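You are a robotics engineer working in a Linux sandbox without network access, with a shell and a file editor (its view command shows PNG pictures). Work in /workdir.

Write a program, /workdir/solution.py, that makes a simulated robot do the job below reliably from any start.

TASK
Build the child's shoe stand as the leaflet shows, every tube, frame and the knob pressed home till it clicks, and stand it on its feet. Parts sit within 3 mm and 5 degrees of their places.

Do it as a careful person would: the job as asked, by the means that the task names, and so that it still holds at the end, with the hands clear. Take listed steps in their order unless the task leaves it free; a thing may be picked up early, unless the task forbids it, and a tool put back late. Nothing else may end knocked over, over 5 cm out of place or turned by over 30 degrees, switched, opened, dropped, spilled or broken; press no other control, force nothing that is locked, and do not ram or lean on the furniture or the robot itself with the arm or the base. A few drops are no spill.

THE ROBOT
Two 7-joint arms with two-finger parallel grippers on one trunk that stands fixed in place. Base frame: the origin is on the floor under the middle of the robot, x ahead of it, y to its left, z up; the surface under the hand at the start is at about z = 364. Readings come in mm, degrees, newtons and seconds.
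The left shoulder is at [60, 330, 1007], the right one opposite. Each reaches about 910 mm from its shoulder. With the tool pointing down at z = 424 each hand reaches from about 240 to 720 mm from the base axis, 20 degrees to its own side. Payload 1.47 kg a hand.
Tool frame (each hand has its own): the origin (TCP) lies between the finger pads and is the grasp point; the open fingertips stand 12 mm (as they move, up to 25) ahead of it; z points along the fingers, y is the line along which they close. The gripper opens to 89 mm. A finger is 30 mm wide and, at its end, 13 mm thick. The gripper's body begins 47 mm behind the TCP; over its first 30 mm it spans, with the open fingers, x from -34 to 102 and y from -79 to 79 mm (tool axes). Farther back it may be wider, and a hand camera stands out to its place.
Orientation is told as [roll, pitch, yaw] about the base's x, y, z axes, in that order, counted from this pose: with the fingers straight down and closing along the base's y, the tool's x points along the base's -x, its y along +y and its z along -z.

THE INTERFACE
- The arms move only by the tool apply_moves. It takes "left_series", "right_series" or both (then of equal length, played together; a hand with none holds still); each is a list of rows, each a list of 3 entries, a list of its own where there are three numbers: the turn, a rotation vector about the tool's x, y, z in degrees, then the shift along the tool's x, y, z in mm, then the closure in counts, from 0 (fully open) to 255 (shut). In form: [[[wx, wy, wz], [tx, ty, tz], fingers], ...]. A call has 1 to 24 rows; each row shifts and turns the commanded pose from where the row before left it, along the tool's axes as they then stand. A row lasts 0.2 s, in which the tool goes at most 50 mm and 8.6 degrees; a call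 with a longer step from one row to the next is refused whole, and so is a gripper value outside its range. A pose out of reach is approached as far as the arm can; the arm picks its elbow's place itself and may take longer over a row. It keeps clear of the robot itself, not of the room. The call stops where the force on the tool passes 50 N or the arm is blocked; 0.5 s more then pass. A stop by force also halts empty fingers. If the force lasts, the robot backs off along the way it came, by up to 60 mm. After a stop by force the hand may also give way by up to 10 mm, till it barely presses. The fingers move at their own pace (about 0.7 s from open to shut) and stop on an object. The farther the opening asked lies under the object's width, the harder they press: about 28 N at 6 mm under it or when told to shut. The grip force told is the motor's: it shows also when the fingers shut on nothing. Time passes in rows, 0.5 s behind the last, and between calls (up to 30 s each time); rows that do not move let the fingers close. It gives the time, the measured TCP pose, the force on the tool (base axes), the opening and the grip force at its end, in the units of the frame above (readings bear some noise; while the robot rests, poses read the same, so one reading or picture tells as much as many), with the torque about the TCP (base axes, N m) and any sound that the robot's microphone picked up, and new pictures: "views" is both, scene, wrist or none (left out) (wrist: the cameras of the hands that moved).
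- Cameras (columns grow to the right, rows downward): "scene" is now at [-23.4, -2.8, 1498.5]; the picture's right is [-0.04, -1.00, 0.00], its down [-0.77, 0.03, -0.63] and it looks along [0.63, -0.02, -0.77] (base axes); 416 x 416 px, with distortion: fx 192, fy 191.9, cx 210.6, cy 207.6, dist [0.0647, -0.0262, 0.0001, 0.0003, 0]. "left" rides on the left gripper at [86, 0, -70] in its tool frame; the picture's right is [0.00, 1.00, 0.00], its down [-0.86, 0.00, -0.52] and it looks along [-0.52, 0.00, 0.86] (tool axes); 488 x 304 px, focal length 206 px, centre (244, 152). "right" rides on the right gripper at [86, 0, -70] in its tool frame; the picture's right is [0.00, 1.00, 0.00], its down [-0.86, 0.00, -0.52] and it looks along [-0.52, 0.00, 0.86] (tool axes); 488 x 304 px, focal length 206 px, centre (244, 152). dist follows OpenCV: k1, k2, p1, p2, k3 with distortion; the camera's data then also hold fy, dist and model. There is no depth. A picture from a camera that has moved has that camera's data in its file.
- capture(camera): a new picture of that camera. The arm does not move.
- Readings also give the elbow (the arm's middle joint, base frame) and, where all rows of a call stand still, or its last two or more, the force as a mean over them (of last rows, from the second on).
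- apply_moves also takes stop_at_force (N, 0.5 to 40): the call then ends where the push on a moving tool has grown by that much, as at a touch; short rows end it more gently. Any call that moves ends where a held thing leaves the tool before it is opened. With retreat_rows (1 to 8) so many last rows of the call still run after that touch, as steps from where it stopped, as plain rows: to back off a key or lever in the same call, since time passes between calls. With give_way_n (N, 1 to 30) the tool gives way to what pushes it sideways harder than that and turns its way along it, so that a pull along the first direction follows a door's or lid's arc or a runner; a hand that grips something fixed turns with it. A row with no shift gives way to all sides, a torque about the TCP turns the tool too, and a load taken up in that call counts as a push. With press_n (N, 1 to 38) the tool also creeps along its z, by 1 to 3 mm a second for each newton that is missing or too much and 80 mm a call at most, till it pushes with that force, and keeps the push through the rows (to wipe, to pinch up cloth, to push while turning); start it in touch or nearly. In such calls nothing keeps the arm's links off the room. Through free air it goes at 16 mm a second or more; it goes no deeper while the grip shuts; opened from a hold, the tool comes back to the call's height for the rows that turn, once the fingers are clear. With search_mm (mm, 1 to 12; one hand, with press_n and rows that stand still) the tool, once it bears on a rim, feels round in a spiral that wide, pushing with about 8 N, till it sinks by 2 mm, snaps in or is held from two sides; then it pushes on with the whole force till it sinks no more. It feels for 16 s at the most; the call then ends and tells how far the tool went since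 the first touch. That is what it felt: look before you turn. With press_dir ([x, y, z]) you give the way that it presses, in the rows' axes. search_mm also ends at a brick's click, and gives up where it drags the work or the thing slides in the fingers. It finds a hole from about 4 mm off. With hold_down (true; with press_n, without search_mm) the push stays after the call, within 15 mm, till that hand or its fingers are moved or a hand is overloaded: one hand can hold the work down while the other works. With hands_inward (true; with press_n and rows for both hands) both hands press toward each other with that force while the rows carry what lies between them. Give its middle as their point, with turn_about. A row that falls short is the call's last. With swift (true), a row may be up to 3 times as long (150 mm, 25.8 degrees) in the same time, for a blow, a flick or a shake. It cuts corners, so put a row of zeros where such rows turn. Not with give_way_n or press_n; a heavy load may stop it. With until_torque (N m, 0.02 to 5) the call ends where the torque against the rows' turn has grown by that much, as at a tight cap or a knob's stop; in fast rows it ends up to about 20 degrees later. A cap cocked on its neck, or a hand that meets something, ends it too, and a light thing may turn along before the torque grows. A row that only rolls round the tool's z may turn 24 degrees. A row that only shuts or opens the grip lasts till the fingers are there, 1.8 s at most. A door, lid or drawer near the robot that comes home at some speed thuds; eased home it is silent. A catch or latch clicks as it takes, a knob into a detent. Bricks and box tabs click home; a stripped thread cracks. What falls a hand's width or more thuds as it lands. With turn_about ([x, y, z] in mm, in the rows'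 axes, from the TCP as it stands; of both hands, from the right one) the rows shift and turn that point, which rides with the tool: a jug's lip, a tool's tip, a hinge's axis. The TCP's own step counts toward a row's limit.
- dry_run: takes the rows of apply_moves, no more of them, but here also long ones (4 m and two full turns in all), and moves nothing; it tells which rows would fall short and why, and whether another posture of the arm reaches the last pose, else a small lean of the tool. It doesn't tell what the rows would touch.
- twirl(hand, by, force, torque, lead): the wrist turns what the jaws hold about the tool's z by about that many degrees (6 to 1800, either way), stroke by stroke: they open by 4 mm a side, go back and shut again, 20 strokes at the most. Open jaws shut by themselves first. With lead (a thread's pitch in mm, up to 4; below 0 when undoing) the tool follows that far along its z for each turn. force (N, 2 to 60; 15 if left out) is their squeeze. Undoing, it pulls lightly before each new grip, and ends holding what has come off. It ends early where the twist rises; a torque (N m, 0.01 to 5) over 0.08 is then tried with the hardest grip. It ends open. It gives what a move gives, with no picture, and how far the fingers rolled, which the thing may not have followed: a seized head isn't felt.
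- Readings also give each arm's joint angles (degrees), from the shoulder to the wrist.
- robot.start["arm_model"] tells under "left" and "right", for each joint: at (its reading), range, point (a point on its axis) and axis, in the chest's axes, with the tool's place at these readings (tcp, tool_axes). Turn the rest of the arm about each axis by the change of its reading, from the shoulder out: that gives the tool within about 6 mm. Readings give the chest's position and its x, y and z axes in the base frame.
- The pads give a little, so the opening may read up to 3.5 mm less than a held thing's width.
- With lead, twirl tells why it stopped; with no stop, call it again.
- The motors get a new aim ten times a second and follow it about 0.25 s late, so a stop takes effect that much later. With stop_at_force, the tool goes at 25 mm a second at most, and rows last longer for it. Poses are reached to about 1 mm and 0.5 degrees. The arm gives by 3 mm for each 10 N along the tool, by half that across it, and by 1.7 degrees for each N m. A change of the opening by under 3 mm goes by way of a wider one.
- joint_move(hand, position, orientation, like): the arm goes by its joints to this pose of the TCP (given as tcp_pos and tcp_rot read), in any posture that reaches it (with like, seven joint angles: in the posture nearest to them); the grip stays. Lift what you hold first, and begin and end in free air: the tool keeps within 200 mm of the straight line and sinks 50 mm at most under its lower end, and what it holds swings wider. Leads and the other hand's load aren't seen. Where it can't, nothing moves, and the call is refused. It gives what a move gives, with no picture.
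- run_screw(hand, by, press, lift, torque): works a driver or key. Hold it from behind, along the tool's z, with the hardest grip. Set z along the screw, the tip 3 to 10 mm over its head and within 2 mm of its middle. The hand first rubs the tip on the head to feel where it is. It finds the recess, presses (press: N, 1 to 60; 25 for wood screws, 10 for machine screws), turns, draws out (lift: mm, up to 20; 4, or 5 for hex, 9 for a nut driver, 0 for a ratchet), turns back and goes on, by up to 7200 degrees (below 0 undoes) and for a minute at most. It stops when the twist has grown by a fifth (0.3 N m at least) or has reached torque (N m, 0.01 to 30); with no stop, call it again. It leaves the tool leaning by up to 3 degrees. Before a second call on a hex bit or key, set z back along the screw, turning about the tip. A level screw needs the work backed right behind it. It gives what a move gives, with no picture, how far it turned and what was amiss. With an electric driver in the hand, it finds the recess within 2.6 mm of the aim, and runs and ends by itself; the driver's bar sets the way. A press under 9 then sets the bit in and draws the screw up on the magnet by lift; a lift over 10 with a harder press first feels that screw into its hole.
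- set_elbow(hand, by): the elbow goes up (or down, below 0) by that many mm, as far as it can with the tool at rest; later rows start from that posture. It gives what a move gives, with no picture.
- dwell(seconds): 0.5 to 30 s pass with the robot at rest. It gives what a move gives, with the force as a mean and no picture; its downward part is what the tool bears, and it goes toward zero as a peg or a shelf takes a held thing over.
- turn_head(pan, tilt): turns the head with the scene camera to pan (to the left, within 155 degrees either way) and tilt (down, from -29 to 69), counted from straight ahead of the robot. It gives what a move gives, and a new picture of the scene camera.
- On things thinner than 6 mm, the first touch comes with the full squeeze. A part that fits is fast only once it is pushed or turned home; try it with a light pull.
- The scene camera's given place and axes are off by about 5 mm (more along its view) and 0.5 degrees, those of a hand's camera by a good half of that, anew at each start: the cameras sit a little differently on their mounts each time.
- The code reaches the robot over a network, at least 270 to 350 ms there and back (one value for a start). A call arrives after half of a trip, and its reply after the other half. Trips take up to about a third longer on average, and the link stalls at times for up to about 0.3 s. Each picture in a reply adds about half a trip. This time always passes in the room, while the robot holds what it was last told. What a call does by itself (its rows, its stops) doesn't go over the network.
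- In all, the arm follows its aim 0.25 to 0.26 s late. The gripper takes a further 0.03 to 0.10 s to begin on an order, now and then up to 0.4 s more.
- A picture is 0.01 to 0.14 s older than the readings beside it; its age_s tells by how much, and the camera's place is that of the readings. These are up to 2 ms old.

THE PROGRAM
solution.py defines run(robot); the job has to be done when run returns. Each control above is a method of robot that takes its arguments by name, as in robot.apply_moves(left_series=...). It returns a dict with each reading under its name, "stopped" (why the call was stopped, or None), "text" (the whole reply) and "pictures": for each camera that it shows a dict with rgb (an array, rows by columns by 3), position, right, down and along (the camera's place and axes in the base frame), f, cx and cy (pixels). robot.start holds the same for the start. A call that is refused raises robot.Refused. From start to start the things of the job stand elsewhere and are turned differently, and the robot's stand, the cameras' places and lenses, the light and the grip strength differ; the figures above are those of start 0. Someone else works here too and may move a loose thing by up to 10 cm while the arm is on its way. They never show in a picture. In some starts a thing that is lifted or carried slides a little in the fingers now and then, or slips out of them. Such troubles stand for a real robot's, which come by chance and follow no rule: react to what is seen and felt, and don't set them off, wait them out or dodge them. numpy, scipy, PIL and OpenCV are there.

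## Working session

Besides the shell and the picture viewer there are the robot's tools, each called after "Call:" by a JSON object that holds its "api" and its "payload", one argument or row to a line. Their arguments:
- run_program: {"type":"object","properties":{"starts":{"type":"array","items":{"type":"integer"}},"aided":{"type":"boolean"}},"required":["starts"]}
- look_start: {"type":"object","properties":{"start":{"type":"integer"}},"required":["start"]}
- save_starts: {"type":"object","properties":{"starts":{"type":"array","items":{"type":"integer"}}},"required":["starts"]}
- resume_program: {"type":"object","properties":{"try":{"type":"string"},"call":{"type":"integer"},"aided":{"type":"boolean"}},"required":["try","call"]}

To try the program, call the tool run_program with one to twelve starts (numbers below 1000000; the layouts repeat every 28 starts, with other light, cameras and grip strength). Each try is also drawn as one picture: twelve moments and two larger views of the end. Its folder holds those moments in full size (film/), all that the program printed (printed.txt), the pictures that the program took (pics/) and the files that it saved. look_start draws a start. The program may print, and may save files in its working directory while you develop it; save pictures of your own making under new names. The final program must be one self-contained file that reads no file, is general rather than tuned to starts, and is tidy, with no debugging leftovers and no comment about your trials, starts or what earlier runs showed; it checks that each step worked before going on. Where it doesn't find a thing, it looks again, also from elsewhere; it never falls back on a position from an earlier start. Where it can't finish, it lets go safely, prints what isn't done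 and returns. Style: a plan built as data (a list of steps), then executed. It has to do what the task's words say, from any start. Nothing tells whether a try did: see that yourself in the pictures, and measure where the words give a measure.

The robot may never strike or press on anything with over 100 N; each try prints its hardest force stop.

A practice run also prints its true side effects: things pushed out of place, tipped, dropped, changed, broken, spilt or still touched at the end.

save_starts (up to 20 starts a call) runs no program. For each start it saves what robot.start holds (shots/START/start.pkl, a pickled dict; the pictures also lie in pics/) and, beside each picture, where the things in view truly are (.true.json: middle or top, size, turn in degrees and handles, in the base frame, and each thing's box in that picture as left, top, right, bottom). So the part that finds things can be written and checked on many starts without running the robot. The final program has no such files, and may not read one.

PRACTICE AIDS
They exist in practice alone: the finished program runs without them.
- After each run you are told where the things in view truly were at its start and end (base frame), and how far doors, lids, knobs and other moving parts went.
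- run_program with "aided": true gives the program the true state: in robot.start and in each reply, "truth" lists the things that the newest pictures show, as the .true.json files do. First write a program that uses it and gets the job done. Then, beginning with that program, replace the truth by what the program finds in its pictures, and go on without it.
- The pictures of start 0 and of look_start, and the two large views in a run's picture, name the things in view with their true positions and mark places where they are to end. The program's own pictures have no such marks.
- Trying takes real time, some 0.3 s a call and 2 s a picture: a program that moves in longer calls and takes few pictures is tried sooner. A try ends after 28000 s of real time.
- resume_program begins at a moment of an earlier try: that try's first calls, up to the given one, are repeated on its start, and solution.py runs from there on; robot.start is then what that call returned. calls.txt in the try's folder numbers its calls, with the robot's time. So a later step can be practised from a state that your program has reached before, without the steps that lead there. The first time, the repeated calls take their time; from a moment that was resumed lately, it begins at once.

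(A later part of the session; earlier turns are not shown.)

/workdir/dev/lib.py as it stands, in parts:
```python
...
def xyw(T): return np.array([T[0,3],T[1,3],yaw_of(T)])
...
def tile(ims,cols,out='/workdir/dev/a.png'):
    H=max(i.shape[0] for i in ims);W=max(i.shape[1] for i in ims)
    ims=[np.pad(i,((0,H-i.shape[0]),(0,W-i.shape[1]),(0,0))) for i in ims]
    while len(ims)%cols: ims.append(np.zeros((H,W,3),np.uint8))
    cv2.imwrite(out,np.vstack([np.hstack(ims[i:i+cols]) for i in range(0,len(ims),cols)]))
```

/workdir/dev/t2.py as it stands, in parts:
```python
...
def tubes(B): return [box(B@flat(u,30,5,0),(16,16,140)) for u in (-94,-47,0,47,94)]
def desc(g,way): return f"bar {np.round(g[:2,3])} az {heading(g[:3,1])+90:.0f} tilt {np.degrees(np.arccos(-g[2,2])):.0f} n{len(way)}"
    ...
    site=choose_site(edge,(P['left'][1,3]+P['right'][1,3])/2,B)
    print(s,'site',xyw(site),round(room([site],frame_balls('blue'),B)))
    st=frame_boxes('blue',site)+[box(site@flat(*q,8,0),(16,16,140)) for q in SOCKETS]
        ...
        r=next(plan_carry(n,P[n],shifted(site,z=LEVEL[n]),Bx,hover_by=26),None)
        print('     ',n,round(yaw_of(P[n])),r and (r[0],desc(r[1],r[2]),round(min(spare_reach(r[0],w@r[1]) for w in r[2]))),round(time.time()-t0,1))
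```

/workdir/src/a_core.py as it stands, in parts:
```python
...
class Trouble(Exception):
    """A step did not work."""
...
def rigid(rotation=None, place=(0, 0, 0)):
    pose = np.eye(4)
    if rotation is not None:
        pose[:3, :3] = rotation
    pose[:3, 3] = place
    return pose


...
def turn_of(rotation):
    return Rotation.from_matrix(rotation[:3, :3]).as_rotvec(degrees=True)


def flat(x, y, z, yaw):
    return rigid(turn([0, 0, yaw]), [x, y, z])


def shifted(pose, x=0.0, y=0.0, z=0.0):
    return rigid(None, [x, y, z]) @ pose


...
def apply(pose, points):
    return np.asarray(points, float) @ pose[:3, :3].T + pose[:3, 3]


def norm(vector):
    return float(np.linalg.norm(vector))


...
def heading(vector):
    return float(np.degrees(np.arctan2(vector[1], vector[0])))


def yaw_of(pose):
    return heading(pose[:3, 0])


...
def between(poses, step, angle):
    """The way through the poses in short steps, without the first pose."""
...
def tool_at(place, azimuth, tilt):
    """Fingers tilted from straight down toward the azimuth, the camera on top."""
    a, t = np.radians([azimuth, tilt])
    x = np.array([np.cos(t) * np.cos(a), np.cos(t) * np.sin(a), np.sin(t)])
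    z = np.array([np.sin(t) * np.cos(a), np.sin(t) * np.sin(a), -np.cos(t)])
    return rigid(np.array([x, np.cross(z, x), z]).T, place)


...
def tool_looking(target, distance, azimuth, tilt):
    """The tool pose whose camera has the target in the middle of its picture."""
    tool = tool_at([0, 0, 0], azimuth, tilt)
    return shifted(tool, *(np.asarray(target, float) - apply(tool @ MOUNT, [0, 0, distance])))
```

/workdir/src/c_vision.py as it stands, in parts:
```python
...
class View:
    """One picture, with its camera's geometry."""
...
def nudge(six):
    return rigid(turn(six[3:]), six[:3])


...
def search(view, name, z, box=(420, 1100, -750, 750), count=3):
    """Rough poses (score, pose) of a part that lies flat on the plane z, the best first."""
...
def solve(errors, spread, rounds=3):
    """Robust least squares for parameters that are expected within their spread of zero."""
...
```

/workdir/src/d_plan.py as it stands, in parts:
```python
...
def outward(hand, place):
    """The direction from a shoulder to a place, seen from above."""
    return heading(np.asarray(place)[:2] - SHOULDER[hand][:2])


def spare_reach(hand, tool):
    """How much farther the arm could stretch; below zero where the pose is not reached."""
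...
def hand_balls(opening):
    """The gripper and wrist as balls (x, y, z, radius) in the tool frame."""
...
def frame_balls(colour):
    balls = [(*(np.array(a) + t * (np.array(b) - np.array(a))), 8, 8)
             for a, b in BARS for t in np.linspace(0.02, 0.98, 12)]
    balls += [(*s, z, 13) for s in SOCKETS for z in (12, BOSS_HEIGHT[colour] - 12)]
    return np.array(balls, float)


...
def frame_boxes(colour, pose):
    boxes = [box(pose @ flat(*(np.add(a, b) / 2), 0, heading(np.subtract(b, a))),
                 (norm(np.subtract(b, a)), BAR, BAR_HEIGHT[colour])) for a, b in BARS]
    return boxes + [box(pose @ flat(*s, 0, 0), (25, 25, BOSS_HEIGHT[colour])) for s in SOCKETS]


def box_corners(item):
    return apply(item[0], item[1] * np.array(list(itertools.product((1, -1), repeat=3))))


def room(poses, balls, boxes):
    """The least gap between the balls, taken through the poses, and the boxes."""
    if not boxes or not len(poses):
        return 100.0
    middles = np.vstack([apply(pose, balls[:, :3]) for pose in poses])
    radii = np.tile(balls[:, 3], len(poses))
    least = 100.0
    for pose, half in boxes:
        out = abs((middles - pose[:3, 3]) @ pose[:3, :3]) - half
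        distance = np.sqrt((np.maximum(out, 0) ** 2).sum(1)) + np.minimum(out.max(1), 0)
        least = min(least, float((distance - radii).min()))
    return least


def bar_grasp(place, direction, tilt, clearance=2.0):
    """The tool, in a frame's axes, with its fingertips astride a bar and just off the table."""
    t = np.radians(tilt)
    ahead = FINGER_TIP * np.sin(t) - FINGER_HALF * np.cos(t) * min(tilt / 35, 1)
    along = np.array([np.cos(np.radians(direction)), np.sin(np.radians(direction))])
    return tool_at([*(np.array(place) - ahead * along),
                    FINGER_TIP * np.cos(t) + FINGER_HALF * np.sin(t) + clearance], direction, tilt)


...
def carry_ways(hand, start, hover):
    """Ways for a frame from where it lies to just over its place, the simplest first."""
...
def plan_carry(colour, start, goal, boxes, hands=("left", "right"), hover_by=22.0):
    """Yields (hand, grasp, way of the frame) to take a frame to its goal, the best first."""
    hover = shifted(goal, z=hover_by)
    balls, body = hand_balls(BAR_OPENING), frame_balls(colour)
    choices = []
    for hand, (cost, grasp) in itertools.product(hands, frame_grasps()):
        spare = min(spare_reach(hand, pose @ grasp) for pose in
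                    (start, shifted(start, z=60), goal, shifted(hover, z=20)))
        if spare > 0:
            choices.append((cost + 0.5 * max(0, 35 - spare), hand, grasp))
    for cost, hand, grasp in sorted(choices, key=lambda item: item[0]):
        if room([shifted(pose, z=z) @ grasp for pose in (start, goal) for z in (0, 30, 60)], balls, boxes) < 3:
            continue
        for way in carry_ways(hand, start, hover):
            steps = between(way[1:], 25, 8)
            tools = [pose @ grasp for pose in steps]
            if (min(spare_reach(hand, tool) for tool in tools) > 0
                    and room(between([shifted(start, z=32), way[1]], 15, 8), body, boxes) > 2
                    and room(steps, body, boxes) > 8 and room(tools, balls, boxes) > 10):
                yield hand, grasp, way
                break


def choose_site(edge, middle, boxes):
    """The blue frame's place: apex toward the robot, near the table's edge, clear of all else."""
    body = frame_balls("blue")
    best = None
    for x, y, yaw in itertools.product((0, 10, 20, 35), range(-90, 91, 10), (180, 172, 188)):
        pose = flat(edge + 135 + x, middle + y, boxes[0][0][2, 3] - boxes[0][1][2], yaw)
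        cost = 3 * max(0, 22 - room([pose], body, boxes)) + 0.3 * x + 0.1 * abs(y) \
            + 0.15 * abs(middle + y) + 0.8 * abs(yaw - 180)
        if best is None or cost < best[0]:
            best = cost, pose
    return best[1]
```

```bash
cd /workdir/src; python3 - <<'E'
s=open('d_plan.py').read()
s=s.replace("for z in (12, BOSS_HEIGHT[colour] - 12)]","for z in {13, max(13, BOSS_HEIGHT[colour] - 12)}]")
old=s[s.index("def room("):s.index("def bar_grasp")]
s=s.replace(old,'''def room(poses, balls, boxes):
    """The least gap between the balls, taken through the poses, and the boxes (40 at most)."""
    poses = np.array(poses)
    middles = (poses[:, None, :3, :3] @ balls[None, :, :3, None])[..., 0] + poses[:, None, :3, 3]
    middles, radii = middles.reshape(-1, 3), np.tile(balls[:, 3], len(poses))
    least = 40.0
    for pose, half in boxes:
        near = abs(middles[:, 2] - pose[2, 3]) < abs(pose[2, :3]) @ half + radii + least
        if near.any():
            out = abs((middles[near] - pose[:3, 3]) @ pose[:3, :3]) - half
            distance = np.sqrt((np.maximum(out, 0) ** 2).sum(1)) + np.minimum(out.max(1), 0)
            least = min(least, float((distance - radii[near]).min()))
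    return least


''')
old=s[s.index("    for cost, hand, grasp in sorted(choices"):s.index("def choose_site")]
s=s.replace(old,'''    ways = {hand: [[way, between(way[1:], 25, 8), None] for way in carry_ways(hand, start, hover)]
            for hand in {choice[1] for choice in choices}}
    for _, hand, grasp in sorted(choices, key=lambda item: item[0]):
        if room([shifted(pose, z=z) @ grasp for pose in (start, goal) for z in (0, 30, 60)], balls, boxes) < 3:
            continue
        for entry in ways[hand]:
            way, steps, free = entry
            if free is False or any(spare_reach(hand, pose @ grasp) < 0 for pose in way + steps):
                continue
            if free is None:
                free = entry[2] = (room(between([shifted(start, z=32), way[1]], 15, 8), body, boxes) > 2
                                   and room(steps, body, boxes) > 8)
            if free and room([pose @ grasp for pose in steps], balls, boxes) > 10:
                yield hand, grasp, way
                break


''')
open('d_plan.py','w').write(s)
s=open('../dev/t2.py').read()
s=s.replace("    print(s,'site',xyw(site),round(room([site],frame_balls('blue'),B)))","    out=f'{s} {np.round(xyw(site))}'")
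s=s.replace("        print('     ',n,round(yaw_of(P[n])),r and (r[0],desc(r[1],r[2]),round(min(spare_reach(r[0],w@r[1]) for w in r[2]))),round(time.time()-t0,1))",
"        if n!='blue': out+=f\" | {round(yaw_of(P[n]))} {r and (r[0][0]+' '+desc(r[1],r[2])+' sp'+str(round(min(spare_reach(r[0],w@r[1]) for w in r[2]))))}\"\n    print(out,round(time.time()-t0,1),flush=True)")
open('../dev/t2.py','w').write(s)
E
cd ../dev; time python3 t2.py
```

```text
0 [645.   0. 180.] | -90 l bar [35. -1.] az 90 tilt 25 n4 sp28 | -101 r bar [-13. -78.] az 180 tilt 35 n5 sp23 2.7
1 [645. -19. 180.] | -93 l bar [35. -0.] az 90 tilt 20 n4 sp33 | 95 r bar [35.  1.] az 270 tilt 30 n5 sp41 2.2
2 [645. -52. 180.] | -91 l bar [35. -4.] az 90 tilt 40 n4 sp32 | -91 r bar [-14. -78.] az 180 tilt 25 n5 sp8 2.9
3 [645.   4. 180.] | -90 l bar [35. -0.] az 90 tilt 20 n4 sp20 | -106 r bar [-13. -78.] az 180 tilt 35 n5 sp25 3.1
4 [645. -26. 180.] | -88 l bar [35. -2.] az 90 tilt 35 n4 sp40 | -88 r bar [-14. -78.] az 180 tilt 25 n5 sp0 2.3
5 [645. -20. 180.] | -93 l bar [35. -2.] az 90 tilt 35 n4 sp39 | 71 r bar [35.  1.] az 270 tilt 30 n5 sp41 3.0
6 [645.   1. 180.] | -90 l bar [35. -1.] az 90 tilt 25 n4 sp28 | -90 r bar [-13. -78.] az 180 tilt 35 n5 sp21 2.9
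7 [645.  -1. 180.] | 102 l bar [35.  0.] az 270 tilt 15 n4 sp6 | -96 r bar [-14. -78.] az 180 tilt 30 n5 sp10 2.7
8 [ 645.  -23. -172.] | 97 l bar [-14.  78.] az 180 tilt 30 n4 sp8 | -90 r bar [-14. -78.] az 180 tilt 30 n6 sp42 2.9
9 [645. -53. 180.] | -88 l bar [35. -2.] az 90 tilt 35 n4 sp29 | -88 r bar [93. 33.] az 117 tilt 55 n5 sp13 3.0
10 [645.   7. 180.] | 86 l bar [-15.  78.] az 180 tilt 20 n5 sp7 | -90 r bar [89. 41.] az 117 tilt 35 n5 sp34 3.1
11 [645.   4. 180.] | -89 l bar [35. -1.] az 90 tilt 25 n4 sp37 | -89 r bar [-13. -78.] az 180 tilt 35 n5 sp27 2.8
12 [645.   3. 180.] | -95 l bar [35. -2.] az 90 tilt 35 n4 sp37 | -95 r bar [-13. -78.] az 180 tilt 35 n5 sp40 3.0
13 [645.   3. 180.] | -90 l bar [35. -1.] az 90 tilt 25 n4 sp21 | -90 r bar [-13. -78.] az 180 tilt 35 n5 sp14 3.1
14 [645.   1. 180.] | 89 l bar [ 93. -33.] az 243 tilt 55 n4 sp14 | 92 r bar [35.  1.] az 270 tilt 25 n5 sp42 2.8
15 [645.   8. 180.] | -87 l bar [35. -4.] az 90 tilt 40 n4 sp39 | -85 r bar [93. 33.] az 117 tilt 55 n5 sp33 2.7
16 [645.  -8. 180.] | -109 l bar [35. -0.] az 90 tilt 20 n4 sp21 | 90 r bar [35.  4.] az 270 tilt 40 n5 sp40 3.1
17 [695. 100. 180.] | -94 l bar [35. -7.] az 90 tilt 45 n4 sp37 | -94 None 2.9
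18 [645.  -1. 180.] | -90 l bar [35. -0.] az 90 tilt 20 n4 sp20 | 164 r bar [-13.  78.] az 180 tilt 35 n5 sp36 2.8
19 [645.   1. 180.] | -91 l bar [35. -0.] az 90 tilt 20 n4 sp36 | -79 r bar [-14. -78.] az 180 tilt 30 n5 sp3 2.9
20 [645. 100. 180.] | -92 l bar [35. -0.] az 90 tilt 20 n4 sp44 | -89 l bar [-80. -11.] az 90 tilt 55 n6 sp15 3.7
21 [645.   8. 180.] | -87 l bar [35. -0.] az 90 tilt 20 n4 sp20 | -87 r bar [-14. -78.] az 180 tilt 30 n5 sp1 2.9
22 [645.  -2. 180.] | 88 l bar [35.  0.] az 270 tilt 15 n5 sp9 | 82 r bar [35.  4.] az 270 tilt 40 n5 sp35 3.1
23 [645. -63. 180.] | 83 l bar [ 93. -33.] az 243 tilt 55 n4 sp19 | -90 r bar [90. 39.] az 117 tilt 40 n5 sp32 3.3
24 [645.  42. 180.] | 107 l bar [35.  0.] az 270 tilt 20 n4 sp14 | -85 r bar [-13. -78.] az 180 tilt 35 n6 sp6 3.1
25 [645.   6. 180.] | 91 l bar [35.  0.] az 270 tilt 10 n4 sp2 | 83 r bar [35.  1.] az 270 tilt 30 n5 sp45 3.2
26 [645. -36. 180.] | -92 l bar [35. -4.] az 90 tilt 40 n4 sp33 | -92 r bar [-14. -78.] az 180 tilt 25 n5 sp12 3.3
27 [645. -50. 180.] | -88 l bar [35. -4.] az 90 tilt 40 n4 sp35 | -88 r bar [93. 33.] az 117 tilt 55 n5 sp5 3.5
real	1m23.760s
user	1m23.677s
sys	0m0.129s
```

```bash
cd /workdir/src; cat > e_arm.py <<'E'


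# ------------------------------------------------------------------ the robot

SHUT = 255


def counts(opening):
    """The closure that gives this opening."""
    return int(np.clip(np.interp(opening, [0, 36.8, 53.8, 89], [255, 150, 100, 0]), 0, SHUT))


class Link:
    """Passes calls to the robot and keeps its latest readings and what it heard."""

    def __init__(self, robot):
        self.robot = robot
        self.state = dict(robot.start)
        self.sounds = []

    def call(self, name, **arguments):
        try:
            reply = getattr(self.robot, name)(**arguments)
        except self.robot.Refused as refusal:
            raise Trouble(f"{name} was refused: {refusal}") from refusal
        self.state.update(reply)
        for line in reply["text"].splitlines():
            if line.startswith("heard"):
                self.sounds.append(line.partition(":")[2].strip())
        return reply

    def snaps(self):
        return sum(sound.count("snap") + sound.count("click") for sound in self.sounds)


class Arm:
    def __init__(self, link, name):
        self.link, self.name, self.side = link, name, SIDE[name]
        self.eye = Eye()
        self.offset = np.zeros(3)       # the camera's data place the tool better than the readings
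        self.closure = 0
        self.aim = self.pose

    def reading(self, what):
        return self.link.state[f"{self.name}_{what}"]

    @property
    def pose(self):
        rotation = Rotation.from_euler("xyz", self.reading("tcp_rot"), degrees=True).as_matrix()
        return rigid(rotation @ TOOL_ZERO, np.array(self.reading("tcp_pos")) + self.offset)

    @property
    def force(self):
        return np.array(self.reading("force"), float)

    @property
    def opening(self):
        return float(self.reading("opening"))

    def rows(self, poses):
        steps = [inv(a) @ b for a, b in zip([self.aim] + poses, poses)]
        return [[turn_of(step).round(4).tolist(), step[:3, 3].round(3).tolist(), self.closure] for step in steps]

    def move(self, *targets, step=40.0, angle=7.5, rest=0, **options):
        """Goes through the poses. Returns why it was stopped, or None."""
        way = between([self.aim, *targets], step, angle)
        way += [way[-1]] * rest
        for first in range(0, len(way), 24):
            part = way[first:first + 24]
            reply = self.link.call("apply_moves", **{f"{self.name}_series": self.rows(part)}, **options)
            self.aim = part[-1]
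            if reply["stopped"]:
                self.aim = self.pose
                return str(reply["stopped"])
        return None

    def go(self, *targets, **options):
        """A move through free air."""
        stopped = self.move(*targets, **options)
        distance, turned = gap(self.pose, targets[-1])
        if stopped or distance > 6 or turned > 3:
            self.aim = self.pose
            raise Trouble(f"the {self.name} arm did not get there ({stopped or 'out of reach'})")

    def settle(self, target, within=0.5):
        """Goes to a pose nearby and works off what is left."""
        self.go(target, step=20)
        for _ in range(3):
            distance, turned = gap(self.pose, target)
            if distance < within and turned < 0.3:
                break
            self.move(self.aim @ inv(self.pose) @ target)

    def can_follow(self, *targets):
        reply = self.link.call("dry_run", **{f"{self.name}_series": self.rows(list(targets))})
        return reply

    def grip(self, closure):
        self.closure = closure
        self.move(self.aim)

    def look(self):
        picture = self.link.call("capture", camera=self.name)["pictures"][self.name]
        view = View(picture, self.eye, self.opening)
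        change = view.tool[:3, 3] - self.pose[:3, 3]
        if norm(self.offset + change) < 4:
            self.offset = self.offset + change
            self.aim = shifted(self.aim, *change)
        return view

    def swing(self, target):
        """Goes by the joints, into the posture with the elbow up."""
        angles = Rotation.from_matrix(target[:3, :3] @ TOOL_ZERO).as_euler("xyz", degrees=True)
        base = -self.side * outward(self.name, target[:3, 3])
        self.link.call("joint_move", hand=self.name, position=(target[:3, 3] - self.offset).tolist(),
                       orientation=angles.tolist(), like=[base, 0, 0, 100, 0, 70, 0])
        self.aim = target if gap(self.pose, target)[0] < 4 else self.pose

    def park(self):
        self.swing(tool_at([470, self.side * 480, 1100], self.side * 20, 20))
E
cat > f_job.py <<'E'


# ------------------------------------------------------------------ the job

def log(*a): print(*[np.round(x,2) if isinstance(x,(float,np.ndarray)) else x for x in a])
def six(T): return np.r_[T[:3,3],Rotation.from_matrix(T[:3,:3]).as_euler('xyz',degrees=True)]

class Job:
    def __init__(self, robot):
        self.link = Link(robot)
        self.arms = {name: Arm(self.link, name) for name in SIDE}
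        self.head = Eye()
        self.table = TABLE_GUESS
        self.edge = None
        self.poses = {}
        self.stock = {}
        self.built = []
        self.tubes = {"blue": set(), "white": set()}

    def boxes(self, without=()):
        boxes = []
        for name, pose in self.poses.items():
            if name in without:
                continue
            if name in SIDE:
                boxes.append(box(pose, (240, 120, BOARD_HEIGHT)))
                boxes += [box(pose @ flat(u, HOLE_ROW, HOLE_FLOOR, 0), (16, 16, TUBE_LENGTH)) for u in self.stock[name]]
            elif name == "knob":
                boxes.append(box(pose, (28, 28, KNOB_HEIGHT)))
            else:
                boxes += frame_boxes(name, pose)
                boxes += [box(self.seat(name, i), (16, 16, TUBE_LENGTH)) for i in self.tubes.get(name, ())]
        return boxes

    def seat(self, colour, socket):
        return self.poses[colour] @ flat(*SOCKETS[socket], BOSS_HEIGHT[colour] - SOCKET_DEPTH, 0)

    def blockers(self, name, pose):
        top = pose[2, 3] + 25
        return [box_corners(b) for b in self.boxes([name]) if b[0][2, 3] + b[1][2] > top + 10]

    def fit(self, views, name, pose=None, freedom=FLAT, **k):
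        pose = self.poses[name] if pose is None else pose
        shape = "board" if name in SIDE else name
        return Fit(views, shape, pose, ROUND if name == "knob" and freedom is FLAT else freedom, self.blockers(name, pose), **k)

    def survey(self):
        for arm in self.arms.values():
            arm.park()
        view = View(self.link.call("turn_head", pan=0, tilt=45)["pictures"]["scene"], self.head)
        for colour in BAR_HEIGHT:
            self.poses[colour] = search(view, colour, self.table)[0][1]
        boards = sorted((pose for _, pose in search(view, "board", self.table, count=2)), key=lambda p: -p[1, 3])
        self.poses["left"], self.poses["right"] = boards
        self.stock = {"left": [94, 47, 0, -47, -94], "right": [-94, -47, 0, 47, 94]}
        middle = (boards[0][:3, 3] + boards[1][:3, 3]) / 2
        for arm in self.arms.values():
            s = arm.side
            views = []
            for (x, y), distance, azimuth, tilt in (((70, 190), 400, 0, 31), ((30, 60), 340, -85, 28), ((30, 150), 340, 55, 25), ((80, 130), 380, -20, 55)):
                arm.go(tool_looking(middle + [x, s * y, 0], distance, s * azimuth, tilt))
                views.append(arm.look())
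                if len(views) == 1:
                    for name in self.poses:
                        p = self.poses[name]
                        if name != 'knob' and s * (p[1, 3] - middle[1]) > -100:
                            found = search(views[0], "board" if name in SIDE else name, self.table, (p[0, 3] - 40, p[0, 3] + 40, p[1, 3] - 40, p[1, 3] + 40))
                            self.poses[name] = found[0][1]
            self.calibrate(arm, views)
            if s < 0:
                p = self.poses["right"]
                found = search(views[0], "knob", self.table + BOARD_HEIGHT, (p[0, 3] - 70, p[0, 3] + 30, p[1, 3] - 130, p[1, 3] + 130))
                self.poses["knob"] = self.fit(views[:1], "knob", found[0][1]).pose
            arm.park()
        self.edge = 510.0
        log({k: np.round(six(v)[[0,1,5]],1).tolist() for k, v in self.poses.items()})

    def calibrate(self, arm, views):
        for spans in ((9, 6, 4), (3, 2)):
            seen = {}
            for name in self.poses:
                fits = [self.fit([view], name, spans=spans) for view in views if name != 'knob']
                fits = [fit for fit in fits if fit.count > 80 and fit.share > 0.4]
                if len(fits) > 1:
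                    seen[name] = fits
            def errors(x):
                return np.concatenate([fit.traces[0].errors(fits[0].pose @ flat(x[6 + 3 * i], x[7 + 3 * i], 0, x[8 + 3 * i]), fit.traces[0].view.camera @ nudge(x[:6]))
                                       for i, fits in enumerate(seen.values()) for fit in fits])
            x = solve(errors, [3, 3, 3, 0.4, 0.4, 0.4] + [10, 10, 5] * len(seen))
            arm.eye.error = arm.eye.error @ nudge(x[:6])
            for i, (name, fits) in enumerate(seen.items()):
                self.poses[name] = fits[0].pose @ flat(x[6 + 3 * i], x[7 + 3 * i], 0, x[8 + 3 * i])
            log('calib', arm.name, six(arm.eye.error), float(np.median(abs(errors(x)))), {k: [(f.count, round(f.share, 2)) for f in v] for k, v in seen.items()})

    def reach_over(self, arm, target, height=None):
        """Moves the empty hand to a pose, over whatever stands between."""
        boxes, balls = self.boxes(), hand_balls(max(arm.opening, 20))
        start = arm.aim
        for rise in (0, 40, 80, 130, 190, 250):
            top = max(min(start[2, 3], target[2, 3]) + rise, 0)
            way = [start, shifted(start, z=max(0, top - start[2, 3])), shifted(target, z=max(0, top - target[2, 3])), target]
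            steps = between(way, 20, 8)
            if room(steps, balls, boxes) > min(12, room([start, target], balls, boxes) - 1):
                break
        arm.go(*way[1:])

    def carry_frame(self, colour, goal):
        boxes = self.boxes([colour])
        hand, grasp, way = next(plan_carry(colour, self.poses[colour], goal, boxes))
        arm = self.arms[hand]
        log('plan', hand, grasp[:3, 3], heading(grasp[:3, 1]) + 90, len(way))
        arm.closure = counts(BAR_OPENING)
        self.reach_over(arm, shifted(self.poses[colour], z=70) @ grasp)
        fit = self.fit([arm.look()], colour)
        log('seen', six(fit.pose), fit.count, fit.share)
        pose = self.poses[colour] = fit.pose
        r = arm.can_follow(pose @ grasp, *[w @ grasp for w in way[1:]]); log({k: v for k, v in r.items() if k not in ('truth', 'pictures')})
        arm.settle(shifted(pose, z=8) @ grasp)
        log(arm.move(shifted(arm.aim, z=-12), step=3, stop_at_force=3), 'touch at', (arm.pose[2, 3] - (pose @ grasp)[2, 3]), arm.force)
        arm.move(shifted(arm.aim, z=2))
        arm.grip(SHUT)
        log('closed', arm.opening, arm.force, six(inv(pose @ grasp) @ arm.pose))
        held = inv(arm.pose) @ pose
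        arm.go(way[1] @ inv(held), step=20)
        fit = self.fit([arm.look()], colour, arm.pose @ held, FREE)
        log('in hand', six(inv(arm.pose @ held) @ fit.pose), fit.count, fit.share, arm.opening)
        arm.go(*[w @ inv(held) for w in between(way[1:], 30, 7)], step=50, angle=8)
        view = arm.look()
        fit = self.fit([view], colour, arm.pose @ held, FREE)
        log('in hand', six(inv(arm.pose @ held) @ fit.pose), fit.count, fit.share, arm.opening)
        held = inv(arm.pose) @ fit.pose
        self.poses[colour] = fit.pose
        if self.built:
            f = self.fit([view], self.built[-1]); log('base', six(inv(self.poses[self.built[-1]]) @ f.pose), f.count, f.share)
            if f.count > 60: goal = shifted(f.pose, z=goal[2, 3] - f.pose[2, 3])
        arm.settle(shifted(goal, z=16 if self.built else 6) @ inv(held))
        n = self.link.snaps()
        for force in ((4, 8, 10, 10) if self.built else (3,)):
            stop = arm.move(shifted(arm.aim, z=-22), step=3, stop_at_force=force)
            log('down', stop, six(inv(goal) @ arm.pose @ held), arm.force, self.link.sounds[-2:], self.link.snaps() - n)
        arm.grip(counts(BAR_OPENING))
        arm.go(shifted(arm.pose, z=70), step=20)
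        self.poses[colour] = goal
        fit = self.fit([arm.look()], colour, goal, FREE)
        log('placed', six(inv(goal) @ fit.pose), fit.count, fit.share)
        self.built.append(colour)
        return arm

    def lay_blue(self):
        middle = (self.poses["left"][1, 3] + self.poses["right"][1, 3]) / 2
        site = choose_site(self.edge, middle, [box(self.poses["left"], (240, 120, 27))] + self.boxes(["blue"]))
        arm = self.carry_frame("blue", site)
        self.poses["blue"] = self.fit([arm.look()], "blue").pose
        if arm.name != 'left': arm.park()

    def press_frame(self, arm, colour):
        arm.grip(SHUT)
        for spot in ((-80, 25), (-80, -25), (35, 25), (35, -25), (97, 26)):
            p = apply(self.poses[colour], [*spot, BAR_HEIGHT[colour]])
            for tilt in range(10, 60, 5):
                tool = tool_at(p, outward(arm.name, p), tilt)
                tool = tool @ rigid(None, [15, 0, -25])
                if spare_reach(arm.name, shifted(tool, z=30)) > 10: break
            arm.go(shifted(tool, z=35)); arm.go(shifted(tool, z=12))
            n = self.link.snaps()
            stop = arm.move(shifted(tool, z=-12), step=3, stop_at_force=18)
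            log('press', spot, tilt, stop, arm.pose[:3, 3] - tool[:3, 3], arm.force, self.link.snaps() - n, self.link.sounds[-1:])
            arm.go(shifted(tool, z=35))

    def fit_frame(self, colour):
        arm = self.carry_frame(colour, shifted(self.poses["blue"], z=LEVEL[colour]))
        self.press_frame(arm, colour)
        if colour == 'white': self.reach_over(arm, tool_at([560, arm.side * 300, 1100], 0, 25)); arm.park()

    def fit_tube(self, colour, hand, socket):
        arm = self.arms[hand]
        u = self.stock[hand][0]
        seat = self.seat(colour, socket)
        up = TUBE_LENGTH - 14
        for tilt in range(25, 65, 5):
            over = tool_at(apply(seat, [0, 0, up + 45]), outward(hand, seat[:3, 3]), tilt)
            if spare_reach(hand, over) > 25: break
        def at_tube():
            board = self.poses[hand]
            return tool_at(apply(board, [u, HOLE_ROW, HOLE_FLOOR + up]), yaw_of(board) + 90, tilt)
        arm.closure = counts(38)
        self.reach_over(arm, shifted(at_tube(), z=60))
        fit = self.fit([arm.look()], hand)
        log('board', six(inv(self.poses[hand]) @ fit.pose)[[0,1,5]], fit.count, fit.share, 'tilt', tilt)
        self.poses[hand] = fit.pose
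        arm.settle(at_tube())
        arm.grip(SHUT)
        self.stock[hand].pop(0)
        via = tool_at([over[0, 3], self.poses[colour][1, 3] + arm.side * 130, over[2, 3]], outward(hand, seat[:3, 3]), tilt)
        z = max(over[2, 3], arm.aim[2, 3] + 50)
        arm.go(shifted(arm.aim, z=50), step=15)
        arm.go(shifted(arm.aim, z=z - arm.aim[2, 3]), shifted(via, z=z - via[2, 3]), over, step=35)
        fit = self.fit([arm.look()], colour)
        log('  base', six(inv(self.poses[colour]) @ fit.pose)[[0,1,5]], fit.count, fit.share, arm.opening)
        change = fit.pose @ inv(self.poses[colour])
        for name in self.built: self.poses[name] = change @ self.poses[name]
        home = rigid(over[:3, :3], apply(self.seat(colour, socket), [0, 0, up]))
        arm.settle(shifted(home, z=17))
        n = self.link.snaps()
        stop = arm.move(shifted(arm.aim, z=-27), step=3, stop_at_force=10)
        log('  in', socket, stop, arm.pose[:3, 3] - home[:3, 3], arm.force, self.link.snaps() - n)
        arm.grip(counts(38))
        arm.go(shifted(arm.pose, z=55), step=25)
        self.tubes[colour].add(socket)

    def fit_knob(self):
        arm = self.arms["right"]
        seat = self.poses["red"] @ flat(*SOCKETS[APEX], 18, 0)
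        tilt = 20
        def at(p, az): return tool_at(p[:3, 3], az, tilt) @ rigid(None, [0, 0, -8])
        arm.closure = counts(55)
        self.reach_over(arm, shifted(at(self.poses["knob"], 0), z=90))
        fit = self.fit([arm.look()], "knob"); log('knob', six(inv(self.poses['knob']) @ fit.pose), fit.count, fit.share)
        arm.settle(shifted(at(fit.pose, 0), z=24))
        arm.grip(SHUT); log(arm.opening)
        home = shifted(at(seat, 25), z=24)
        del self.poses['knob']
        arm.go(shifted(arm.aim, z=60), shifted(home, y=-200, z=30), shifted(home, z=30))
        fit = self.fit([arm.look()], 'red'); log('  base', six(inv(self.poses['red']) @ fit.pose)[[0,1,5]], fit.count, fit.share, arm.opening)
        home = shifted(at(fit.pose @ flat(*SOCKETS[APEX], 18, 0), 25), z=24)
        arm.settle(shifted(home, z=15))
        n = self.link.snaps()
        stop = arm.move(shifted(arm.aim, z=-25), step=3, stop_at_force=12)
        log('  in', stop, arm.pose[:3, 3] - home[:3, 3], arm.force, self.link.snaps() - n)
        arm.grip(counts(55))
        arm.go(shifted(arm.pose, z=45), step=25)
        arm.look()
        arm.go(shifted(arm.pose, y=-250))
        arm.park()


PLAN = [("survey",), ("lay_blue",)] + [("fit_tube", "blue", "left", i) for i in (0, 1, 2, 3, 4)] + [("fit_frame", "white")] \
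    + [("fit_tube", "white", "right", i) for i in (1, 0, 3, 2, 4)] + [("fit_frame", "red"), ("fit_knob",)]
E
cat > ../dev/wrap.py <<'E'

import pickle,time,os
class Rec:
    def __init__(s,robot): s.r=robot; s.log=[]; s.start=robot.start; s.Refused=robot.Refused; s.n=0
    def __getattr__(s,name):
        f=getattr(s.r,name)
        def g(**k):
            s.n+=1
            r=f(**k); s.log.append((s.n,name,k,r))
            if 'heard' in r['text']: print('   #',s.n,[l for l in r['text'].split('\n') if 'heard' in l])
            return r
        return g
def run(robot):
    rec=Rec(robot); job=Job(rec); t0=time.time()
    try:
        for step in PLAN:
            print('==',step,'call',rec.n,'t',job.link.state.get('clock'),round(time.time()-t0))
            pickle.dump({k:v for k,v in job.__dict__.items() if k in('poses','stock','built','tubes','edge','table')}|{'eyes':{h:(a.eye.error,a.eye.tint,a.offset,a.closure) for h,a in job.arms.items()}},open(f'state{rec.n}.pkl','wb'))
            getattr(job,step[0])(*step[1:])
        print('end',rec.n)
        pickle.dump({k:v for k,v in job.__dict__.items() if k in('poses','stock','built','tubes','edge','table')}|{'eyes':{h:(a.eye.error,a.eye.tint,a.offset,a.closure) for h,a in job.arms.items()}},open(f'state{rec.n}.pkl','wb'))
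    finally: pickle.dump(rec.log,open('log.pkl','wb'))
E
cd ..; cat src/*.py dev/wrap.py > solution.py
```

```text
(no output)
```

Call:
{"api": "run_program", "payload": {
  "starts": [0],
  "aided": true
}}

```text
start 0: the program ran to its end; ended at 544 s after 314 calls; force stops 0; side effects: none; picture: runs/007_start0/film.png
truly, at the start (base frame, mm): blue side frame middle [671.0, 3.0, 750.0], turned -90.0 degrees; shelf tube middle [651.0, 175.0, 815.0], turned -88.0 degrees; shelf tube middle [650.0, 222.0, 815.0], turned -88.0 degrees; shelf tube middle [648.0, 269.0, 815.0], turned -88.0 degrees; shelf tube middle [647.0, 316.0, 815.0], turned -88.0 degrees; handrail tube middle [646.0, 363.0, 815.0], turned -88.0 degrees; white middle frame middle [820.0, 243.0, 755.0], turned -90.0 degrees; shelf tube middle [678.0, -177.0, 815.0], turned -95.0 degrees; shelf tube middle [674.0, -223.0, 815.0], turned -95.0 degrees; shelf tube middle [671.0, -270.0, 815.0], turned -95.0 degrees; shelf tube middle [667.0, -317.0, 815.0], turned -95.0 degrees; handrail tube middle [663.0, -364.0, 815.0], turned -95.0 degrees; red side frame middle [844.0, -315.0, 755.0], turned -101.0 degrees; hanging knob middle [600.0, -360.0, 782.0], turned -34.0 degrees; parts board middle [619.0, 268.0, 753.0], turned -88.0 degrees
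truly, at the end (base frame, mm): blue side frame middle [655.0, 1.0, 750.0], turned -179.0 degrees; shelf tube middle [735.0, -46.0, 818.0], turned -119.0 degrees; shelf tube middle [734.0, 50.0, 818.0], turned -111.0 degrees; shelf tube middle [620.0, -48.0, 818.0], turned -123.0 degrees; shelf tube middle [619.0, 48.0, 818.0], turned -115.0 degrees; handrail tube middle [545.0, -1.0, 818.0], turned -124.0 degrees; white middle frame middle [655.0, 1.0, 891.0], turned -179.0 degrees; shelf tube middle [734.0, 50.0, 964.0], turned -60.0 degrees; shelf tube middle [735.0, -46.0, 964.0], turned -80.0 degrees; shelf tube middle [619.0, 48.0, 964.0], turned -56.0 degrees; shelf tube middle [620.0, -48.0, 964.0], turned -63.0 degrees; handrail tube middle [545.0, -1.0, 964.0], turned -56.0 degrees; red side frame middle [655.0, 1.0, 1037.0], turned -179.0 degrees; hanging knob middle [600.0, -360.0, 782.0], turned -34.0 degrees; parts board middle [618.0, 268.0, 753.0], turned -89.0 degrees; parts board middle [641.0, -268.0, 753.0], turned -95.0 degrees
 now lies on the row's line, as far along as the tool got [-1.4  -0.16  3.83] [-0.4 -0.1  1.3] 1
== ('fit_frame', 'red') call 250 t 434.5 713
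plan right [-13.23 -78.    30.67] 180.0 5
seen [ 844.71 -313.83  740.     -0.     -0.   -100.76] 374 0.85
{'stopped': None, 'text': 'every row is in reach', 'every row is in reach': ''}
stopped in row 4 (right hand): the force on the tool changed by as much as was asked; the commanded pose now lies on the row's line, as far along as the tool got touch at -1.35 [-0.5  0.2  0.6]
closed 12.1 [ 1.  -0.5  0.1] [ 0.52  0.29 -0.55 -0.17 -0.2  -0.05]
in hand [-0.05  0.27 -0.23  1.13 -0.23 -0.29] 370 0.96 12.1
in hand [-0.11  0.37 -0.72  0.86 -0.04 -0.21] 367 0.95 12.1
base [ 1.4   0.41 -0.   -0.    0.    0.17] 121 0.72
   # 269 ['heard: snap']
down stopped in row 8 (right hand): the force on the tool changed by as much as was asked; the commanded pose now lies on the row's line, as far along as the tool got [ 0.09 -0.17 -1.49  0.53 -0.04  0.35] [-0.3  0.5 -1.6] ['snap', 'snap'] 1
down stopped in row 5 (right hand): the force on the tool changed by as much as was asked; the commanded pose now lies on the row's line, as far along as the tool got [-0.28 -0.4  -2.    0.12 -0.24  0.34] [ 0.  -0.7  0.3] ['snap', 'snap'] 1
down stopped in row 5 (right hand): the force on the tool changed by as much as was asked; the commanded pose now lies on the row's line, as far along as the tool got [-0.21 -0.48 -2.    0.12 -0.24  0.44] [-0.3 -0.8  1.2] ['snap', 'snap'] 1
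down stopped in row 5 (right hand): the force on the tool changed by as much as was asked; the commanded pose now lies on the row's line, as far along as the tool got [-0.14 -0.61 -2.03  0.12 -0.14  0.34] [-0.6 -0.2 -0.3] ['snap', 'snap'] 1
placed [ 0.14 -0.55 -0.68  0.08 -0.1   0.36] 409 0.92
press (-80, 25) 30 None [-0.48 -0.69  0.57] [-0.9 -0.9 12.5] 0 ['snap']
press (-80, -25) 35 None [ 0.8  -0.42  0.84] [-3.5 -3.6 10.5] 0 ['snap']
press (35, 25) 10 None [-0.11 -0.55  0.89] [-2.5 -2.7 15.7] 0 ['snap']
press (35, -25) 15 None [0.4  0.65 0.89] [-0.7 -0.3 13. ] 0 ['snap']
press (97, 26) 10 None [0.22 0.38 0.49] [-2.8 -3.2 15.8] 0 ['snap']
== ('fit_knob',) call 296 t 511.9 879
knob [ 2.39 -4.46  0.    0.   -0.   -0.  ] 0 0
0.0
  base [ 0.25 -0.7   0.57] 455 0.92 0.0
  in stopped in row 8 (right hand): the force on the tool changed by as much as was asked; the commanded pose now lies on the row's line, as far along as the tool got [ 0.1  -0.32  6.17] [-0.1 -0.5  1.1] 0
end 314
```

```bash
cd /workdir; cut -c1-330 runs/007*/printed.txt | head -60
```

```text
== ('survey',) call 0 t 0.0 0
calib left [-3.39  1.05  1.84 -0.16  0.23  0.51] 1.26 {'blue': [(302, 0.94), (336, 0.76), (244, 0.84), (330, 0.95)], 'white': [(334, 0.95), (82, 0.92), (263, 0.94), (290, 0.96)], 'red': [(116, 0.89), (236, 0.98)], 'left': [(120, 0.99), (96, 1.0), (185, 0.96), (101, 0.92)]}
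calib left [-3.51  1.02  1.89 -0.16  0.26  0.56] 0.23 {'blue': [(292, 0.95), (380, 0.84), (280, 0.92), (344, 0.98)], 'white': [(346, 0.97), (276, 0.98), (299, 0.97)], 'red': [(125, 0.95), (242, 0.99)], 'left': [(118, 0.98), (96, 1.0), (189, 0.96), (99, 0.9)]}
calib right [ 0.97  1.32  0.64 -0.21 -0.03 -0.01] 1.23 {'blue': [(304, 0.99), (386, 0.86), (253, 0.94), (322, 0.93)], 'white': [(189, 0.98), (245, 0.98)], 'red': [(336, 0.9), (172, 0.87), (283, 0.92)], 'right': [(122, 0.97), (101, 0.98), (184, 0.94), (112, 0.91)]}
calib right [ 0.99  1.3   0.71 -0.21 -0.03 -0.01] 0.23 {'blue': [(296, 0.99), (405, 0.9), (254, 0.94), (326, 0.96)], 'white': [(187, 0.99), (249, 1.0)], 'red': [(336, 0.9), (181, 0.92), (293, 0.95)], 'right': [(122, 0.98), (102, 0.96), (184, 0.94), (111, 0.92)]}
{'blue': [671.9, 4.0, -90.1], 'white': [820.4, 243.6, -90.1], 'red': [845.5, -313.9, -100.7], 'left': [619.0, 269.2, -88.5], 'right': [642.3, -266.4, -94.5], 'knob': [670.3, -396.4, 0.0]}
== ('lay_blue',) call 21 t 62.0 87
plan left [35.   -0.32 30.15] 90.0 4
seen [671.33   3.72 740.     0.    -0.   -90.16] 464 0.89
{'stopped': None, 'text': 'every row is in reach', 'every row is in reach': ''}
None touch at -2.77 [-0.2 -0.1  1.7]
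closed 11.9 [-0.3 -0.2  0.3] [-0.21  0.49  1.49  0.19 -0.    0.03]
in hand [-0.19 -0.43 -0.59 -0.07 -0.02  0.08] 538 0.93 11.9
in hand [-0.2  -0.54 -0.72 -0.17  0.01  0.1 ] 471 0.81 11.9
down stopped in row 6 (left hand): the force on the tool changed by as much as was asked; the commanded pose now lies on the row's line, as far along as the tool got [-1.41  1.2  -0.8   0.03  0.01  0.13] [ 0.4 -0.5 -0.1] [] 0
placed [-1.24  2.07 -0.4  -0.1  -0.17  0.01] 461 0.87
== ('fit_tube', 'blue', 'left', 0) call 44 t 97.1 146
board [ 0.37 -0.5  -0.06] 162 0.94 tilt 25
  base [ 0.47 -0.66 -0.14] 127 0.92 13.0
   # 57 ['heard: snap']
  in 0 stopped in row 9 (left hand): the force on the tool changed by as much as was asked; the commanded pose now lies on the row's line, as far along as the tool got [0.76 0.19 0.12] [ 0.8 -0.3  1.2] 1
== ('fit_tube', 'blue', 'left', 1) call 59 t 123.2 181
board [-0.39 -0.52 -0.24] 127 0.91 tilt 25
  base [-0.36 -0.75  0.41] 217 0.78 13.0
   # 72 ['heard: snap']
  in 1 stopped in row 9 (left hand): the force on the tool changed by as much as was asked; the commanded pose now lies on the row's line, as far along as the tool got [-0.12 -1.29 -0.36] [0.9 0.5 0.3] 1
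== ('fit_tube', 'blue', 'left', 2) call 74 t 146.0 216
board [-0.35  0.02  0.23] 142 0.95 tilt 25
  base [-1.83  1.17 -0.56] 298 0.86 12.6
   # 87 ['heard: snap']
  in 2 stopped in row 8 (left hand): the force on the tool changed by as much as was asked; the commanded pose now lies on the row's line, as far along as the tool got [-0.15 -0.36  0.96] [-0.7 -1.  -0.4] 1
== ('fit_tube', 'blue', 'left', 3) call 89 t 169.0 249
board [ 0.12  0.27 -0.08] 134 1.0 tilt 25
  base [-1.48 -0.24  0.05] 348 0.81 12.7
   # 102 ['heard: snap']
  in 3 stopped in row 9 (left hand): the force on the tool changed by as much as was asked; the commanded pose now lies on the row's line, as far along as the tool got [-0.14 -0.77 -0.03] [0.7 0.1 1.5] 1
== ('fit_tube', 'blue', 'left', 4) call 104 t 192.1 284
board [-0.2  -0.27  0.21] 165 0.96 tilt 25
  base [-0.41  0.13 -0.14] 393 0.81 18.2
   # 119 ['heard: snap']
  in 4 stopped in row 9 (left hand): the force on the tool changed by as much as was asked; the commanded pose now lies on the row's line, as far along as the tool got [ 0.1  -0.84 -0.78] [ 0.4 -0.6 -0.4] 1
== ('fit_frame', 'white') call 121 t 220.1 327
plan left [35.   -0.64 30.54] 90.0 4
seen [819.92 243.32 740.     0.    -0.   -90.2 ] 473 0.98
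{'stopped': None, 'text': 'every row is in reach', 'every row is in reach': ''}
stopped in row 4 (left hand): the force on the tool changed by as much as was asked; the commanded pose now lies on the row's line, as far along as the tool got touch at -2.58 [-0.4 -0.6  0.5]
closed 12.2 [0.  0.5 0.2] [-0.61 -0.93  0.36  0.23  0.2  -0.28]
in hand [-1.46 -0.11 -0.2  -0.   -0.01  0.18] 478 0.86 12.2
in hand [-1.83 -0.09 -0.17 -0.17  0.14  0.18] 517 0.93 12.2
base [-0.74  0.57 -0.    0.   -0.    0.22] 222 0.85
   # 138 ['heard: snap']
down stopped in row 8 (left hand): the force on the tool changed by as much as was asked; the commanded pose now lies on the row's line, as far along as the tool got [-0.13  0.54 -0.44 -0.07  0.04 -0.09] [ 1.1 -1.3 -1.8] ['snap', 'snap'] 1
down stopped in row 4 (left hand): the force on the tool changed by as much as was asked; the commanded pose now lies on the row's line, as far along as the tool got [-0.58  0.91 -0.39 -0.07  0.14 -0.05] [0.6 0.7 0.7] ['snap', 'snap'] 1
down stopped in row 4 (left hand): the force on the tool changed by as much as was asked; the commanded pose now lies on the row's line, as far along as the tool got [-0.98  0.76 -0.49  0.03  0.14 -0.05] [0.8 0.4 0.7] ['snap', 'snap'] 1
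down stopped in row 4 (left hand): the force on the tool changed by as much as was asked; the commanded pose now lies on the row's line, as far along as the tool got [-0.93  0.79 -0.54  0.03  0.05 -0.09] [-0.2  0.4  0.9] ['snap', 'snap'] 1
placed [-0.87  0.09 -0.15 -0.36 -0.03 -0.01] 460 0.95
press (-80, 25) 20 stopped in row 8 (left hand): the force on the tool changed by as much as was asked; the commanded pose now lies on the row's line, as far along as the tool got [-0.17 -0.13  9.65] [ 0.8  0.4 -0.2] 0 ['snap']
press (-80, -25) 20 None [-0.27 -0.83 -1.55] [-3.5  1.3 12.1] 0 ['snap']
press (35, 25) 10 stopped in row 7 (left hand): the force on the tool changed by as much as was asked; the commanded pose now lies on the row's line, as far along as the tool got [ 0.04 -0.06 12.35] [-0.3  1.2  0.4] 0 ['snap']
press (35, -25) 10 None [ 0.64 -0.35 -1.55] [-3.   2.7 15.4] 0 ['snap']
```

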